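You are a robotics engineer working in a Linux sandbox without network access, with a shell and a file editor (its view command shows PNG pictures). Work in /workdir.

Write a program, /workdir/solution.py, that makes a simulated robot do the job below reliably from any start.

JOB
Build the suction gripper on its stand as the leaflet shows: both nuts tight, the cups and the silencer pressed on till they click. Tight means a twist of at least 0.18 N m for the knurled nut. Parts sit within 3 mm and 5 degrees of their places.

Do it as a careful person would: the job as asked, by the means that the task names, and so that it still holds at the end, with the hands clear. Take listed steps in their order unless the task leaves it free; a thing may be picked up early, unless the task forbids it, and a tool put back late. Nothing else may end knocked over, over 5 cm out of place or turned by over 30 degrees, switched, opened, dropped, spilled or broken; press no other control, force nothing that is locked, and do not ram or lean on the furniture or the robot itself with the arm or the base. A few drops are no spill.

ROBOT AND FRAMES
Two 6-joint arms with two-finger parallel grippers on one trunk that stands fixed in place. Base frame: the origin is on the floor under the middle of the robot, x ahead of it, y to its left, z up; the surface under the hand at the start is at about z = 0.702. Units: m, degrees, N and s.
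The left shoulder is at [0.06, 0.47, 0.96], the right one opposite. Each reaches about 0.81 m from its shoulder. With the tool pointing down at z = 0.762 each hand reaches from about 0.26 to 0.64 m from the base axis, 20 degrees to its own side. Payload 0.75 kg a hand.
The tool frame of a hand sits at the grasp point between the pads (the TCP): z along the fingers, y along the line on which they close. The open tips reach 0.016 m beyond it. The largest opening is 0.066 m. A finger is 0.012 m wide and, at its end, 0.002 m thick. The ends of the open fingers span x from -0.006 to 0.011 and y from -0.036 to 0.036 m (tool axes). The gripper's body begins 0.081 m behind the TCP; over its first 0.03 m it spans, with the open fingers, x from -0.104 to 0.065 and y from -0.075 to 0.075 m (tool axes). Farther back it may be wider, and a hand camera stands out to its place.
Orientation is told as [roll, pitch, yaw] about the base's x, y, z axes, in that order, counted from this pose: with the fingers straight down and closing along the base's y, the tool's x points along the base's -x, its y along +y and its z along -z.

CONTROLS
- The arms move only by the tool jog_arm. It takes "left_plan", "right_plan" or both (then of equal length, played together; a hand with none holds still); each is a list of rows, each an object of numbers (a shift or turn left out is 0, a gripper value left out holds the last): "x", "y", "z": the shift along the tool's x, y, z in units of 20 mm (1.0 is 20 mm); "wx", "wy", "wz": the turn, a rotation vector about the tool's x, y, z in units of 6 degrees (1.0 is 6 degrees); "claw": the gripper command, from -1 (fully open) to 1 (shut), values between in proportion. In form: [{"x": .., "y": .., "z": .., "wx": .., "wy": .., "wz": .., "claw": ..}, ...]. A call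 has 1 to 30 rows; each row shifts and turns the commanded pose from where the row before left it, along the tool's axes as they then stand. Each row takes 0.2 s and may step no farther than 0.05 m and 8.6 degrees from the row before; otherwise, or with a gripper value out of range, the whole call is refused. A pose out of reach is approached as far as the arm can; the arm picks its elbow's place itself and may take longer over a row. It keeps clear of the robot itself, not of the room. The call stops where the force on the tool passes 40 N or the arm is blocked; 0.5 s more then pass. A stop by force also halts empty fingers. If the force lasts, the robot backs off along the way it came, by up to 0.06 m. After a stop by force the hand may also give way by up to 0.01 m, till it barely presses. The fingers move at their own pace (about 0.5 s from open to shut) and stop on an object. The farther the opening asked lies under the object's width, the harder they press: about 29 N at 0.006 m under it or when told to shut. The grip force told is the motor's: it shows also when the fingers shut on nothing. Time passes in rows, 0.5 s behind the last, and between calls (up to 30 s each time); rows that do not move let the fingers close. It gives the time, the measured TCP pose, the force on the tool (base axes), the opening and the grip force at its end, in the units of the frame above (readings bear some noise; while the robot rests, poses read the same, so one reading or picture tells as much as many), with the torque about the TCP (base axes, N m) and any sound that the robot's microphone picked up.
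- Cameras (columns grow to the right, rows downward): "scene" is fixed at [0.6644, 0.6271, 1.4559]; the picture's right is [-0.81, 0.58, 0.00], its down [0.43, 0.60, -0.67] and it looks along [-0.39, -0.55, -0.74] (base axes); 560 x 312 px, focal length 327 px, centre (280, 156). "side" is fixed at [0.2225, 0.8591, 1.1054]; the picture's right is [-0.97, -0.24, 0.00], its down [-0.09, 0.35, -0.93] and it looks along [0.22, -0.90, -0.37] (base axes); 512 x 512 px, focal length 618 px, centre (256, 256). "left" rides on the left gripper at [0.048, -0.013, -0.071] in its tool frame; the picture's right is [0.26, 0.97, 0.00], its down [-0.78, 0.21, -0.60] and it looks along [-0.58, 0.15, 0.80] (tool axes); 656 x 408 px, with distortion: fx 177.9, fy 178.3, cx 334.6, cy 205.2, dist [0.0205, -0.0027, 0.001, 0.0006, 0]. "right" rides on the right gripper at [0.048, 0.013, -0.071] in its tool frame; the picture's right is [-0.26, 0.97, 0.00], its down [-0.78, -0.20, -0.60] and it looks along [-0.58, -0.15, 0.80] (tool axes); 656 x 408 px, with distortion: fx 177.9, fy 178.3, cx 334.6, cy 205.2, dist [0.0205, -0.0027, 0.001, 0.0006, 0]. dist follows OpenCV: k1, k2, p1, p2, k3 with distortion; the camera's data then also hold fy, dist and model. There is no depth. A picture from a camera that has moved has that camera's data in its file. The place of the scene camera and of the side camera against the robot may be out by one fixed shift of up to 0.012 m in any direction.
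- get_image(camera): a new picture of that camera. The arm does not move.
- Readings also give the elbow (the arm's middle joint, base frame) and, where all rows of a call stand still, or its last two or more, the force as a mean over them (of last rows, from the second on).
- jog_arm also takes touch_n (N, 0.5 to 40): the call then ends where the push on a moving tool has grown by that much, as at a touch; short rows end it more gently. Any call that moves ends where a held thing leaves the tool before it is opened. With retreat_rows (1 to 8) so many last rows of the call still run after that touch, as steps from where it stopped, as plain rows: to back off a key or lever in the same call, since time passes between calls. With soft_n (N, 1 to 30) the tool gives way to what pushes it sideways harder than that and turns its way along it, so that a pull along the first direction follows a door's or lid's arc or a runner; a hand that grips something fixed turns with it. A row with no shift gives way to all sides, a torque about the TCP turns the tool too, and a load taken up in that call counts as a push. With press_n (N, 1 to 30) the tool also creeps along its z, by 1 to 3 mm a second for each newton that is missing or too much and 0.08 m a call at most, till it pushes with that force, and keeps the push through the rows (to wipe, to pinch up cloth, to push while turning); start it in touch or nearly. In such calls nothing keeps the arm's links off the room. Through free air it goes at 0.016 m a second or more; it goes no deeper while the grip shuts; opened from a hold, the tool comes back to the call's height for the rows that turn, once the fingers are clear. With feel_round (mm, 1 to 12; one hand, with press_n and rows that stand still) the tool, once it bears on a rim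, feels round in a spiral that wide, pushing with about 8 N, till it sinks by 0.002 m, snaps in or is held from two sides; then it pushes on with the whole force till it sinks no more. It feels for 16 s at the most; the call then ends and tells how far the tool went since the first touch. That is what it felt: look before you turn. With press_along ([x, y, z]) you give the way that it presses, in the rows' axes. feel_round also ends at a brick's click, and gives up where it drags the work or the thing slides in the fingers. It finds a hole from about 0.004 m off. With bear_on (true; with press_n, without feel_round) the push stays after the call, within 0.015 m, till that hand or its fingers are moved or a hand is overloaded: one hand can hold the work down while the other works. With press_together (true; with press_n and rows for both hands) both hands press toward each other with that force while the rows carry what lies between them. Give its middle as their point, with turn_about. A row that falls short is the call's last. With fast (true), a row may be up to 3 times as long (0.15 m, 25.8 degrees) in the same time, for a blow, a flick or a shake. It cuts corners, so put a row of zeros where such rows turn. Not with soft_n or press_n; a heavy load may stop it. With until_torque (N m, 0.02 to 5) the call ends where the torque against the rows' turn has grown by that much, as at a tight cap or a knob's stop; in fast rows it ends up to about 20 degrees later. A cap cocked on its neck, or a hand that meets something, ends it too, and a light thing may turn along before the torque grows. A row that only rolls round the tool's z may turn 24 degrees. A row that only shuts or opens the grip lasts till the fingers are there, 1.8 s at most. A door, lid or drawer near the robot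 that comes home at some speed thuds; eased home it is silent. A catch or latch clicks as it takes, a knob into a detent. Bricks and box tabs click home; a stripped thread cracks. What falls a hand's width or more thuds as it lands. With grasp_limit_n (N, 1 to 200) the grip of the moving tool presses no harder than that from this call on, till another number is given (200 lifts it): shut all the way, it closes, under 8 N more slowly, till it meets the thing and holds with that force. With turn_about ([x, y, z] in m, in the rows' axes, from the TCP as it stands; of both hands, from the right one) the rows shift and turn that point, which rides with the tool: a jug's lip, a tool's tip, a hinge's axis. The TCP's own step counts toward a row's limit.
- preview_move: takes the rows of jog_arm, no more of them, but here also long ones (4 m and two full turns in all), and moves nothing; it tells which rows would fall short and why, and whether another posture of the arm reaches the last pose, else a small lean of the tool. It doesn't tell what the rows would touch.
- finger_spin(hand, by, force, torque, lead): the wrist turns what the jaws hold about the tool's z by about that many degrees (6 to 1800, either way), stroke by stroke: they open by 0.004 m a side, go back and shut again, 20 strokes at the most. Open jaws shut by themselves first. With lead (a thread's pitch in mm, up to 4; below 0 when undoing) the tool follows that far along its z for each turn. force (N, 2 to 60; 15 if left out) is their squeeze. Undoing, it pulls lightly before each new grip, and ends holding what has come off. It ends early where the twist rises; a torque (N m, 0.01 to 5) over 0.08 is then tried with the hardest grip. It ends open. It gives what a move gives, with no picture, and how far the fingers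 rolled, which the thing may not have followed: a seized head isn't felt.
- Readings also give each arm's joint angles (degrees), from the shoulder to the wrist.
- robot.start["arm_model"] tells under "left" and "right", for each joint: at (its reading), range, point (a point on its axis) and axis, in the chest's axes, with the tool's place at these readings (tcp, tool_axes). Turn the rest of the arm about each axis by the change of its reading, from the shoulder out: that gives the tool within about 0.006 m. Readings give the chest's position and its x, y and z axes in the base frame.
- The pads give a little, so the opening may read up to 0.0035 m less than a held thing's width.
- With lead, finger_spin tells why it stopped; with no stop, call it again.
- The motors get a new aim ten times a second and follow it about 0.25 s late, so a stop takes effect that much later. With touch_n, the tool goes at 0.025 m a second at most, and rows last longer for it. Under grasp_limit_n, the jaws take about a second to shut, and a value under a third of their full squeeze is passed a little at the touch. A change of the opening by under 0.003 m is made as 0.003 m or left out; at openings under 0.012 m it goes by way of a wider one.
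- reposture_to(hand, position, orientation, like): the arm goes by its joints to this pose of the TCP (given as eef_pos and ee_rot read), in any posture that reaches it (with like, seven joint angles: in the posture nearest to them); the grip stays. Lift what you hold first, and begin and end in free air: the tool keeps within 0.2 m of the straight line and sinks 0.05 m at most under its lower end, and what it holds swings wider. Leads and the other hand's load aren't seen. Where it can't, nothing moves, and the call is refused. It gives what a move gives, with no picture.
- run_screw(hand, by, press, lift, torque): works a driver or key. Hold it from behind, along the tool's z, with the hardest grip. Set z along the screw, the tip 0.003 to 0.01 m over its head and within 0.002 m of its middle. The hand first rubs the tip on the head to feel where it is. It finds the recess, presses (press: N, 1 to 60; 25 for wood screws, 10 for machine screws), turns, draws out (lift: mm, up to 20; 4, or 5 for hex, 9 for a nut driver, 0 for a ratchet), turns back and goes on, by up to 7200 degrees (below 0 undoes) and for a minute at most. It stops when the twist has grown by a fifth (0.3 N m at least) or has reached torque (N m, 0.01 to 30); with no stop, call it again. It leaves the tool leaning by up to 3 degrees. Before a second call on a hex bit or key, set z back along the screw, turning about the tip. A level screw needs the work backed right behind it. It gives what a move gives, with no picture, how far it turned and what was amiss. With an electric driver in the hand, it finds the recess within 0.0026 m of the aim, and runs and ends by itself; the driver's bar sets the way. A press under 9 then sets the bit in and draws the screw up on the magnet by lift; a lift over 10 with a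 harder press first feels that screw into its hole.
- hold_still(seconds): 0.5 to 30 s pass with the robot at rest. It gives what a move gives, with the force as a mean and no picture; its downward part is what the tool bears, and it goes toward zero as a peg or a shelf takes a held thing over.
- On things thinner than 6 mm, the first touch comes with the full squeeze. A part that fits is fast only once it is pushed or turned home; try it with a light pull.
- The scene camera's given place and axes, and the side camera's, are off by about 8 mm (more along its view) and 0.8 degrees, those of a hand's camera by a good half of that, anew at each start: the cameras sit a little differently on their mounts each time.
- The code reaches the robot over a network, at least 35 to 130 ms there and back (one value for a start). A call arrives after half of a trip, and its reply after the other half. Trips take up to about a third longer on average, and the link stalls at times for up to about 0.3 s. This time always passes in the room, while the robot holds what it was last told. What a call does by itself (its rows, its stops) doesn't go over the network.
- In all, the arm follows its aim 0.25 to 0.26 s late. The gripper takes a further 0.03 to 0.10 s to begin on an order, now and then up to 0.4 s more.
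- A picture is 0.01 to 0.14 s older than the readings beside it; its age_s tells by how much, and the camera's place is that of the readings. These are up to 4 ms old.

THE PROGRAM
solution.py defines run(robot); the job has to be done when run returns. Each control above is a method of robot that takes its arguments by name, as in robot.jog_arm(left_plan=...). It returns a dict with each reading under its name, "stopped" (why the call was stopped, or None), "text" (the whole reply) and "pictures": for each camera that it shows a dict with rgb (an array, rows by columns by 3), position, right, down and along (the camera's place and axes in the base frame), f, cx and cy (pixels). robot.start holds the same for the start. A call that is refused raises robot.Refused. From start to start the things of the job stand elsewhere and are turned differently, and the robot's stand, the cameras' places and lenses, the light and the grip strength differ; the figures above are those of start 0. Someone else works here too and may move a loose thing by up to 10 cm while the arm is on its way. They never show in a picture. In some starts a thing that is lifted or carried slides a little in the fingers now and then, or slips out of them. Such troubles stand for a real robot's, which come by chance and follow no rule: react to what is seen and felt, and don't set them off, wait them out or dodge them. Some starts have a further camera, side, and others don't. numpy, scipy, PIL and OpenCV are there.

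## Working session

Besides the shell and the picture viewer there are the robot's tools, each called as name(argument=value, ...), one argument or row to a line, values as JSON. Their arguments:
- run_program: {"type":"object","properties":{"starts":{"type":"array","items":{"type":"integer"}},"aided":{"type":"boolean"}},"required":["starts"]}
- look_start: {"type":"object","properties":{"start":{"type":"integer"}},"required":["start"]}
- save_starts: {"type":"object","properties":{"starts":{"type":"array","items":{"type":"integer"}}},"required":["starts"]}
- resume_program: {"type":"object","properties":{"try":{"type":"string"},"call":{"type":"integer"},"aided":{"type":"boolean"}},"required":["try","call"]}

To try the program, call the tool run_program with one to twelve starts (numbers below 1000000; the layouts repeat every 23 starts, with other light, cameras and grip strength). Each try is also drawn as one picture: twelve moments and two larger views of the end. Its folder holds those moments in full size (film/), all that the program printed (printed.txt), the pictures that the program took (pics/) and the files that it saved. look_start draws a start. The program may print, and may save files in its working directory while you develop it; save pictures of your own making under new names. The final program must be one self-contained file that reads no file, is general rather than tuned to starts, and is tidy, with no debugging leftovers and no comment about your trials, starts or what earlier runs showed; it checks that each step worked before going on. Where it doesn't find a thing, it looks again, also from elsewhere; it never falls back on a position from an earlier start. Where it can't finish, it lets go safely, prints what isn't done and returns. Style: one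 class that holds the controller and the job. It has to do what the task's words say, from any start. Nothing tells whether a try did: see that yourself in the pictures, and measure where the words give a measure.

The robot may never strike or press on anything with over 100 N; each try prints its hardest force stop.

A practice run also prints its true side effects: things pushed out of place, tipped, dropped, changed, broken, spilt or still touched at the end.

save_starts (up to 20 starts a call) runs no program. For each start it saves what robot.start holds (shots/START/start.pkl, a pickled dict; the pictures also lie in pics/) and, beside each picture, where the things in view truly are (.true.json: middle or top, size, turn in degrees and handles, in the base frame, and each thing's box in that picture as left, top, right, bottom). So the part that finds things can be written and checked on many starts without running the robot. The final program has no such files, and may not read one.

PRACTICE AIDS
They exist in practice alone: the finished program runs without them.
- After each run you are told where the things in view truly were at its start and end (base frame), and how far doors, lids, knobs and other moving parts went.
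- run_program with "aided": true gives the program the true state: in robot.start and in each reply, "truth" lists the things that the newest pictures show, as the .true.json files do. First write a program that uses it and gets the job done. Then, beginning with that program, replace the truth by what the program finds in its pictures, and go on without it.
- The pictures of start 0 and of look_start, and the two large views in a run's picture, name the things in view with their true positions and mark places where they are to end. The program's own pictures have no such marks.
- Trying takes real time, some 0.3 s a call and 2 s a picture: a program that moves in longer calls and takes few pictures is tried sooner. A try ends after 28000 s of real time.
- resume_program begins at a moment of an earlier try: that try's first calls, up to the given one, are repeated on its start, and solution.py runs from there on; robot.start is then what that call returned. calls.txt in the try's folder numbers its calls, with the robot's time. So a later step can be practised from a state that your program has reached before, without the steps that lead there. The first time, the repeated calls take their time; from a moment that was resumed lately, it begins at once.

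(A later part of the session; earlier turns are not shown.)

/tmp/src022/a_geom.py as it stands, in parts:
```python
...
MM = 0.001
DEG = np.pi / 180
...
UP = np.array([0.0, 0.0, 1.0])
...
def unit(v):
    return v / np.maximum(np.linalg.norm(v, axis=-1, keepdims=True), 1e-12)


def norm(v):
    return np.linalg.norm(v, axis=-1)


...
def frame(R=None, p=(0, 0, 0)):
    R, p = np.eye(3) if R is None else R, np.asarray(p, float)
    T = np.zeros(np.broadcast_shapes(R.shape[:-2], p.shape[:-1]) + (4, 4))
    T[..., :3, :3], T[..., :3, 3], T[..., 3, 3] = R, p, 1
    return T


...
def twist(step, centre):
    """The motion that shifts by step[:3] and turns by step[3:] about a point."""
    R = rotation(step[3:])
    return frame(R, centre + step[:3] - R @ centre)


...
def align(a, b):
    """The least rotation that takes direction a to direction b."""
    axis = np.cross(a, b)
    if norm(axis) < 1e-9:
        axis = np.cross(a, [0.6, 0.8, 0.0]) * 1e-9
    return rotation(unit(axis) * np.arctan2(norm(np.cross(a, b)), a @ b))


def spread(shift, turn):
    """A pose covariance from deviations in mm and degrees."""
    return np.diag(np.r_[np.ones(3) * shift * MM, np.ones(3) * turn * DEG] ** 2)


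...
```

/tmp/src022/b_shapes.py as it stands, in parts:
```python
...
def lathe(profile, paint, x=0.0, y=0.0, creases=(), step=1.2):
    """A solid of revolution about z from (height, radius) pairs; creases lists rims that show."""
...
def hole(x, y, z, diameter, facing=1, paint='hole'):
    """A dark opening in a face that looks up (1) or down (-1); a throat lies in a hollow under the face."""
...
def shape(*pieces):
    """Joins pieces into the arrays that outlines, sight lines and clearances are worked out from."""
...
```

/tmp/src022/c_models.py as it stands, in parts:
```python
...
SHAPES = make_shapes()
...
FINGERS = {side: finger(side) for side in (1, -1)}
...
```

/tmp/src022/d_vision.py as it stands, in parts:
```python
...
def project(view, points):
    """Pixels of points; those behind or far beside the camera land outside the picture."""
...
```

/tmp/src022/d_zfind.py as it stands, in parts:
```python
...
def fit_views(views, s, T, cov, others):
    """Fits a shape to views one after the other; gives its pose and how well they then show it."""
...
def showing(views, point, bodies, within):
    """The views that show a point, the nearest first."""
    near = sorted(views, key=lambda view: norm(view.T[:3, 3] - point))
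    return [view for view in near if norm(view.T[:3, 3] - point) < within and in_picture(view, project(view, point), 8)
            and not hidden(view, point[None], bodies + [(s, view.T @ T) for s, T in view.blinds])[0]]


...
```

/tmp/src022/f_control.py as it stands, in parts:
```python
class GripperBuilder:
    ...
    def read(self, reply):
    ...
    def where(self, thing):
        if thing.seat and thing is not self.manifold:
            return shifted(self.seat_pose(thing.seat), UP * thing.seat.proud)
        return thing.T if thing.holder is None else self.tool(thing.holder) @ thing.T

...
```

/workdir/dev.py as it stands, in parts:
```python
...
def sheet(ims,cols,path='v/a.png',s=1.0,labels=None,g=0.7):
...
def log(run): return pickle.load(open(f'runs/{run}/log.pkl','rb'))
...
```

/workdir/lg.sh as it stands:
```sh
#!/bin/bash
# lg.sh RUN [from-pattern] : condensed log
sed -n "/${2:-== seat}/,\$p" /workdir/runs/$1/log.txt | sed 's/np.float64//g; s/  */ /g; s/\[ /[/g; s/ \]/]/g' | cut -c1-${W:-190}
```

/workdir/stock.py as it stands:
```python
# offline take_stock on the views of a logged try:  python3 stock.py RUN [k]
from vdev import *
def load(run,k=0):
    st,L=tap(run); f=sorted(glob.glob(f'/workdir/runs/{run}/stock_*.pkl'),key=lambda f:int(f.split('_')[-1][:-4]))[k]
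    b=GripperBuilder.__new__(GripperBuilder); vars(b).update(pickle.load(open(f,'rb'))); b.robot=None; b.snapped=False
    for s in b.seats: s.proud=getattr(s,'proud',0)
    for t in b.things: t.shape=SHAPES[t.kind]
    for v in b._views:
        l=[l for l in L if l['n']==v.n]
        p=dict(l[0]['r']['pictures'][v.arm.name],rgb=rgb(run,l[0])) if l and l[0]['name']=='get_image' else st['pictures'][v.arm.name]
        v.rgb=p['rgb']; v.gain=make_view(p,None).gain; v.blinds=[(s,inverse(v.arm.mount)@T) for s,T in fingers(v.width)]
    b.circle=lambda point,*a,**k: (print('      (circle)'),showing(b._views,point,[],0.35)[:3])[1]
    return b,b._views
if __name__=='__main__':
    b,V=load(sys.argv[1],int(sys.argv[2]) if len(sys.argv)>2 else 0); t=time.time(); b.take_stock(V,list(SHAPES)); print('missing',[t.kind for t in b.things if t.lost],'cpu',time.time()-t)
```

View /workdir/v/a.png

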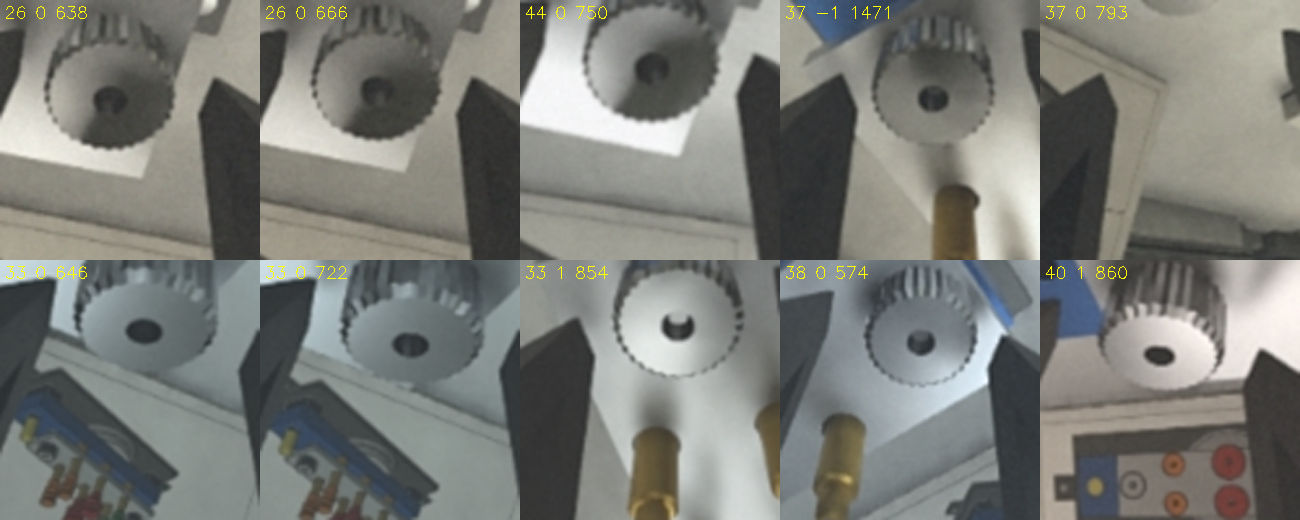

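```bash
cd /workdir
cat > /tmp/q6.py <<'E'
import sys; sys.path.insert(0,'/workdir')
from stock import *
import io,contextlib,re
cases=[]
for run in sorted(os.listdir('/workdir/runs')):
    if run[:3]!='022': continue
    fs=sorted(glob.glob(f'/workdir/runs/{run}/stock_*.pkl'),key=lambda f:int(f.split('_')[-1][:-4])); ns=[int(f.split('_')[-1][:-4]) for f in fs]
    last=0; seen=0
    for l in open(f'/workdir/runs/{run}/log.txt'):
        m=re.match(r'\s+#(\d+) ',l)
        if m: last=int(m.group(1))
        m=re.match(r'  found nut \[(.*?)\] axis \[(.*?)\]',l)
        if m and seen<9:
            seen+=1; k=max(i for i,n in enumerate(ns) if n<=last+1); c=np.array(m.group(1).split(),float)*MM; a=unit(np.array(m.group(2).split(),float))
            b,V=load(run,k); bodies=[(t.shape,b.where(t)) for t in b.things if not t.lost and t.kind!='nut']
            some=showing(V,c+4*MM*UP,[x for x in bodies if x[0].blocks],.25)[:4]
            for v in some: v.arm=None; v.blinds=[(s is FINGERS[1],T) for s,T in v.blinds]
            cases.append(dict(run=run[-2:],k=k,c=c,a=a,views=some,bodies=[(t.kind,b.where(t)) for t in b.things if not t.lost and t.kind!='nut']))
pickle.dump([dict(c,views=[vars(v) for v in c['views']]) for c in cases],open('/tmp/nuts.pkl','wb')); print(len(cases))
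E
python3 /tmp/q6.py; cat > /tmp/q7.py <<'E'
import sys; sys.path.insert(0,'/workdir')
from vdev import *
C=pickle.load(open('/tmp/nuts.pkl','rb'))
for c in C:
    c['views']=[Record(**dict(v,blinds=[(FINGERS[1 if s else -1],T) for s,T in v['blinds']])) for v in c['views']]; c['bodies']=[(SHAPES[k],T) for k,T in c['bodies']]
    c['kind']='edge' if abs(c['a'][2])<.6 else 'stud' if c['c'][2]>.77 else 'flat'
def nut(prof,creases): return shape(lathe(prof,'metal',creases=creases,step=2),*[hole(0,0,14,6.2),hole(0,0,0,6.2,-1)]*3)
FLIP=twist(np.r_[0,0,0,np.pi,0,0],UP*.007)
def both(c,s):
    a=c['a']*(np.sign(c['a'][2]) if c['kind']!='edge' else 1); R=align(UP,a); T=frame(R,c['c']-R@s.centre)
    return [fit_views(c['views'],s,T@F,spread(1.5,4),c['bodies']) for F in (np.eye(4),FLIP)]
if __name__=='__main__':
  for name,prof,cr in [('old',[(0,11.7),(1,12.8),(13,12.8),(14,11.7)],(0,3))]+[((r,dz,dr),[(0,r),(14-dz,r),(14,r-dr)],(0,2)) for r in (12.6,) for dz,dr in ((1,1.2),(1.6,1.2),(2.2,1.2),(1.6,1.8),(2.4,1.8),(3,2.4))]:
    s=nut(prof,cr); R={}
    for c in C:
        if c['views']: f=both(c,s); R.setdefault(c['kind'],[]).append((f[0].merit,f[1].merit))
    print(name,' '.join('%s n%d up %.0f down %.0f wins %d |d| %.0f;'%(k,len(v),*np.mean(v,0),sum(a>b for a,b in v),np.mean([abs(a-b) for a,b in v])) for k,v in R.items()),flush=True)
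E
python3 /tmp/q7.py
```

```text
40
old edge n12 up 129 down 125 wins 8 |d| 10; flat n21 up 232 down 233 wins 7 |d| 2; stud n6 up 237 down 236 wins 3 |d| 3;
(12.6, 1, 1.2) edge n12 up 112 down 120 wins 4 |d| 23; flat n21 up 225 down 156 wins 21 |d| 69; stud n6 up 199 down 196 wins 4 |d| 19;
(12.6, 1.6, 1.2) edge n12 up 108 down 119 wins 6 |d| 21; flat n21 up 212 down 154 wins 21 |d| 58; stud n6 up 194 down 195 wins 3 |d| 17;
(12.6, 2.2, 1.2) edge n12 up 112 down 117 wins 6 |d| 18; flat n21 up 205 down 150 wins 21 |d| 55; stud n6 up 156 down 198 wins 2 |d| 47;
(12.6, 1.6, 1.8) edge n12 up 101 down 104 wins 7 |d| 30; flat n21 up 221 down 157 wins 21 |d| 64; stud n6 up 122 down 194 wins 1 |d| 74;
(12.6, 2.4, 1.8) edge n12 up 103 down 112 wins 5 |d| 26; flat n21 up 215 down 154 wins 21 |d| 60; stud n6 up 135 down 202 wins 0 |d| 67;
(12.6, 3, 2.4) edge n12 up 91 down 97 wins 6 |d| 24; flat n21 up 150 down 148 wins 14 |d| 41; stud n6 up 57 down 195 wins 0 |d| 138;
```

```bash
cd /workdir; cat > /tmp/q8.py <<'E'
exec(open('/tmp/q7.py').read().split("if __name__")[0])
for a in sys.argv[1:]:
    r,tz,tr,bz,br=map(float,a.split(','))
    prof=([(0,r-br),(bz,r)] if bz else [(0,r)])+[(14-tz,r),(14,r-tr)]; s=nut(prof,(0,len(prof)-1)); R={}
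    for c in C:
        if c['views']: f=both(c,s); R.setdefault(c['kind'],[]).append((f[0].merit,f[1].merit))
    e,f,u=(np.array(R[k]) for k in('edge','flat','stud'))
    print(a,'edge %.0f flat %.0f (min d %.0f) stud %.0f (min d %.0f)'%(e.max(1).mean(),f[:,0].mean(),(f[:,0]-f[:,1]).min(),u[:,1].mean(),(u[:,1]-u[:,0]).min()),(e[:,0]-e[:,1]).round().astype(int),flush=True)
E
(python3 /tmp/q8.py 12.6,1.8,1.6,0,0 12.3,1.8,1.4,0,0 12.9,1.8,1.8,0,0 12.9,2.2,2.1,0,0 12.6,2,1.8,0,0 12.6,1.8,1.7,.5,.4 > /tmp/p1.txt & python3 /tmp/q8.py 12.9,1.8,1.8,.5,.4 12.9,2,2,1,.6 13,2,2,.6,.6 12.8,2,1.8,.8,.8 12.7,2,2.1,.5,.3 12.8,1.5,1.7,1,1 > /tmp/p2.txt; wait); cat /tmp/p1.txt /tmp/p2.txt
cat > /tmp/q9.py <<'E'
exec(open('/tmp/q7.py').read().split("if __name__")[0])
ims=[];lab=[]
for i,c in enumerate([c for c in C if c['kind']=='edge' and c['views']]):
    v=min(c['views'],key=lambda v:abs(unit(v.T[:3,3]-c['c'])@c['a'])+norm(v.T[:3,3]-c['c'])*3); p=project(v,c['c']); q=project(v,c['c']+c['a']*.007); k=norm(q-p)
    M=cv2.getRotationMatrix2D(tuple(p),np.arctan2(*(q-p)[::-1])/DEG+90,45/k); M[:,2]+=np.array([100,75])-p
    ims.append(cv2.warpAffine(np.clip(v.rgb*v.gain*200,0,255).astype(np.uint8),M,(200,150),flags=cv2.INTER_CUBIC)); lab.append(f"{i} {c['run']}")
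sheet(ims,6,s=1,labels=lab,g=1)
E
python3 /tmp/q9.py
```

```text
12.6,1.8,1.6,0,0 edge 123 flat 220 (min d 11) stud 199 (min d -14) [ 11 -24  40 -36 -32   4 -55  19 -23 -28 -26   1]
12.3,1.8,1.4,0,0 edge 115 flat 208 (min d 2) stud 197 (min d -6) [ 32 -21   9  20 -40  29  -2  16  -8 -81 -58   8]
12.9,1.8,1.8,0,0 edge 129 flat 226 (min d 2) stud 196 (min d -55) [ 31 -50  34  11 -23   6 -21  28  15 -27 -58  -7]
12.9,2.2,2.1,0,0 edge 124 flat 222 (min d 8) stud 201 (min d 40) [ 16 -25  26 -31 -41  38 -27 -40 -14 -30 -67  11]
12.6,2,1.8,0,0 edge 118 flat 218 (min d 10) stud 196 (min d -7) [  7 -10  26 -49 -28  50 -43  15   5 -26 -59  19]
12.6,1.8,1.7,.5,.4 edge 123 flat 227 (min d -4) stud 230 (min d -16) [ 55 -19  39  -5 -40  36  -6   4  29 -21 -20  -1]
12.9,1.8,1.8,.5,.4 edge 130 flat 233 (min d -5) stud 232 (min d -4) [ 74  -9  46  13 -31   8 -38  -1 -31  -4 -28   3]
12.9,2,2,1,.6 edge 132 flat 228 (min d -0) stud 232 (min d 6) [ 33 -34  22   2 -39  17 -19   6 -20 -15 -41  -5]
13,2,2,.6,.6 edge 131 flat 233 (min d -14) stud 237 (min d 14) [ 28 -40  21 -91 -33  15 -47 -61 -53   9 -31   0]
12.8,2,1.8,.8,.8 edge 126 flat 229 (min d -19) stud 240 (min d 13) [ 41  -6  -2 -91 -31  12  -4  -6 -26 -18 -17   3]
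12.7,2,2.1,.5,.3 edge 118 flat 197 (min d -81) stud 225 (min d 24) [ -1 -24   6 -57 -27  25 -20  19 -26  -6 -28  11]
12.8,1.5,1.7,1,1 edge 134 flat 232 (min d -30) stud 242 (min d -10) [ 99 -21 106  13 -27  15 -13  -2 -19  -4 -12 -11]
```

View /workdir/v/a.png

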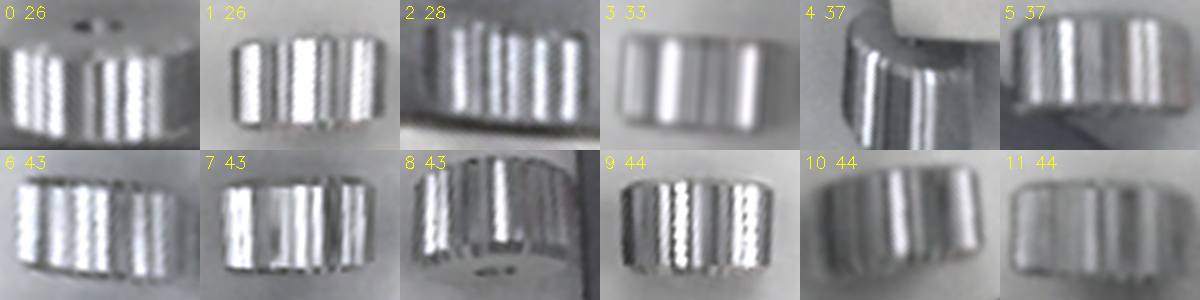

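```bash
cd /workdir; cat > nutstat.py <<'E'
import re,glob,sys
for f in sorted(glob.glob('runs/%s*/log.txt'%sys.argv[1])):
    L=open(f).read().split('\n'); beta=None; cur=None; n=0
    for l in L:
        if 'route' in l and 'nut held' in l and 'seat' in l: beta=re.search(r'beta (\S+)',l).group(1)
        if 'RUB nut' in l:
            if cur is None: cur=[f.split('/')[1][9:],'b'+beta]
            cur.append('R%.1f'%float(re.search(r'\[(.*?)\]',l).group(1).split()[2]))
        if cur and 'pushed' in l: v=[float(x) for x in re.search(r'\[(.*?)\]',l).group(1).split()]; cur.append('P%.1f(%.1f,%.0fN)'%(v[2],(v[0]**2+v[1]**2)**.5,float(re.findall(r'\[(.*?)\]',l)[1].split(',')[2])))
        if cur and 'CHECK' in l: cur.append('C%.1f'%float(re.search(r'\[(.*?)\]',l).group(1).split()[2]))
        if cur and ('window' in l or 'SETBACK' in l):
            n+=1
            if n<4: print(' '.join(cur)[:230],'OK' if 'window' in l else 'X')
            cur=None
E
python3 nutstat.py 022
```

```text
26 b-38 R-7.6 P-8.0(1.2,9N) R0.9 P0.8(7.7,8N) R-4.4 P-7.1(1.0,4N) C-5.5 C-5.6 C-5.3 X
28 b19 R-1.3 P-1.2(3.6,6N) R1.0 P-0.8(1.8,6N) R-0.7 P-1.2(5.5,6N) R-0.5 P-0.8(4.0,5N) R1.1 P-0.8(2.6,2N) R1.1 P-0.2(5.5,2N) X
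28 b24 R-0.7 P-0.5(3.2,8N) R-4.1 P-4.3(2.3,10N) C-0.7 C-0.3 OK
28 b18 R-2.8 P-4.8(2.0,6N) C-2.3 OK
33 b18 R-1.8 P-5.4(0.9,6N) C-2.0 OK
33 b-37 R-3.8 P-4.0(1.0,11N) C-2.7 OK
35 b7 R-2.6 P-2.4(3.2,9N) C-3.1 OK
35 b13 R-2.7 P-5.9(1.2,5N) C-4.0 OK
37 b33 R-4.3 P-4.3(0.9,7N) C-1.0 C-0.9 OK
37 b-37 R-5.3 P-8.1(1.7,7N) R-3.8 P-7.7(0.7,3N) C-5.9 C-6.2 C-6.1 X
37 b10 R-5.3 P-9.2(0.5,4N) R-3.3 P-8.9(0.2,1N) R-2.4 P-7.7(0.6,1N) C-7.3 C-6.8 C-6.5 X
38 b9 R-2.0 P-2.6(2.4,12N) C-4.2 C-4.8 OK
38 b18 R-2.9 P-4.6(1.5,10N) C-1.3 OK
39 b9 R-4.8 P-5.2(1.1,13N) C-0.4 OK
39 b9 R-3.9 P-5.0(1.4,10N) C-0.4 C-0.2 OK
40 b18 R-1.8 P-1.9(2.4,14N) P-1.9(2.6,12N) P-1.8(2.2,13N) R-1.3 P-1.5(5.9,8N) R-0.0 P-2.0(3.6,8N) R-4.1 P-5.4(2.2,10N) C-1.4 OK
40 b26 R-0.9 P-1.1(4.8,8N) R-1.8 P-4.8(2.0,5N) C-0.9 OK
41 b18 R0.4 P-1.3(2.2,3N) P-1.4(2.2,5N) P-1.4(2.1,8N) R-1.6 P-4.9(2.1,2N) C-1.7 OK
41 b6 R-5.2 P-4.6(1.4,11N) C4.6 C4.8 OK
42 b9 R-2.6 P-2.5(3.7,7N) R-0.5 P-2.5(2.6,4N) C-1.4 OK
42 b9 R0.2 P-5.4(1.5,5N) C-1.2 OK
43 b-30 R-3.5 P-6.0(2.3,7N) C-5.1 C-2.9 OK
43 b-35 R-2.9 P-2.9(1.7,6N) C-3.3 C-3.0 OK
44 b-35 R-4.7 P-8.4(0.4,4N) R-4.8 P-9.3(0.4,6N) R-5.5 P-9.4(1.0,8N) R-4.7 P-8.8(1.3,4N) R-3.6 P-8.6(1.2,7N) R-4.9 P-8.6(1.5,6N) X
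44 b-36 R-7.1 P-9.7(0.6,10N) R-5.4 P-9.1(0.6,9N) R-7.3 P-9.5(0.8,11N) R-5.8 P-8.9(0.3,6N) R-5.1 P-9.1(1.0,9N) R-6.0 P-9.1(0.6,9N) X
44 b-39 R-5.6 P-8.8(0.7,6N) R-3.6 P-8.4(0.7,2N) R-4.8 P-8.4(1.1,7N) R-4.9 P-7.9(0.6,7N) C-6.2 C-6.0 C-6.1 X
```

```bash
cd /workdir; F='hint\|closer\|manifold [01B]\|stand\|keeper [01B]'; W=150 ./lg.sh 022_start26 'found nut .502' | grep -v "$F" | grep -B7 -A8 -m1 'missed a nut'; echo; W=150 ./lg.sh 022_start37 'seat 10' | grep -v "$F" | grep -B6 -m1 'missed a nut'; grep -h ' pull' runs/02[12]*/log.txt | cut -c1-12 | tr -d '\n'; echo; grep -c 'HELD BACK' runs/022*/log.txt | cut -c15- | tr '\n' ' '
```

```text
 stroke 193/195 h 0.5 w 24.2 24.2 {'until_torque': 0.14} [-1.51 -0.55 -0.25] 0.1 [] []
 stroke 195/195 h 0.0 w 24.6 24.6 {'until_torque': 0.14} [0.46 -0.64 1.72] 0.07 [] []
 #676 left [506.63 107.06 799.01]
 CHECK nut q 0.56 [-0.08 -0.37 1.46 -1.24 0.64 0.]
 stroke 195/195 h 0.7 w 24.2 24.2 {'until_torque': 0.14} [1.49 -1.22 1.93] 0.06 [] []
 HELD BACK [-2.01 2.02 -3.7 0.29 0.33 0.02] [7.3, -6.3, -1.3]
 stroke 195/195 h 0.2 w 0.0 0.0 {'until_torque': 0.14} [0.37 -6.21 9.27] 0.02 [] []
 SETBACK the fingers missed a nut [] 
 #689 left [502.8 100.53 844.12]
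 CHECK nut q 0.64 [0.56 -0.09 2.54 -0.78 0.31 0.]
 window left 195.0 0.0 0.0
 #692 left [510.3 103.2 837.29]
 HELD BACK [-4.13 3.22 -6.5 0.74 0.84 -0.38] [6.1, -4.7, -1.8]
 stroke 195/195 h 0.2 w 0.0 0.0 {'until_torque': 0.14} [-0.04 -6.78 9.14] 0.02 [] []
 SETBACK the fingers missed a nut [] 
 #703 left [505.75 98.43 847.82]

 stroke 194/195 h 0.8 w 24.0 24.0 {'until_torque': 0.14} [1.44 3.32 -6.4] 0.08 [] []
 #774 right [498.32 -92.58 794.62]
 CHECK nut q 0.59 [-0.04 -0.15 -0.34 -1.71 0.72 -0.01]
 stroke 183/195 h 0.1 w 24.6 24.0 {'until_torque': 0.14} [1.24 -2.86 0.92] -0.21 in row 26 (right hand): the torque grew [] []
 HELD BACK [-3.91 -3.57 4. -0.79 -0.15 -0.86] [6.5, 6.0, -1.9]
 stroke 1/30 h 0.0 w 6.7 0.0 {} [19.56 -3.41 -2.78] -0.03 in row 1 (right hand): the held thing le [] []
 SETBACK the fingers missed a nut [] 
   pull 17.9
26/log.txt:33 28/log.txt:60 33/log.txt:32 35/log.txt:30 37/log.txt:33 38/log.txt:36 39/log.txt:42 40/log.txt:46 41/log.txt:40 42/log.txt:33 43/log.txt:40 44/log.txt:51 
```

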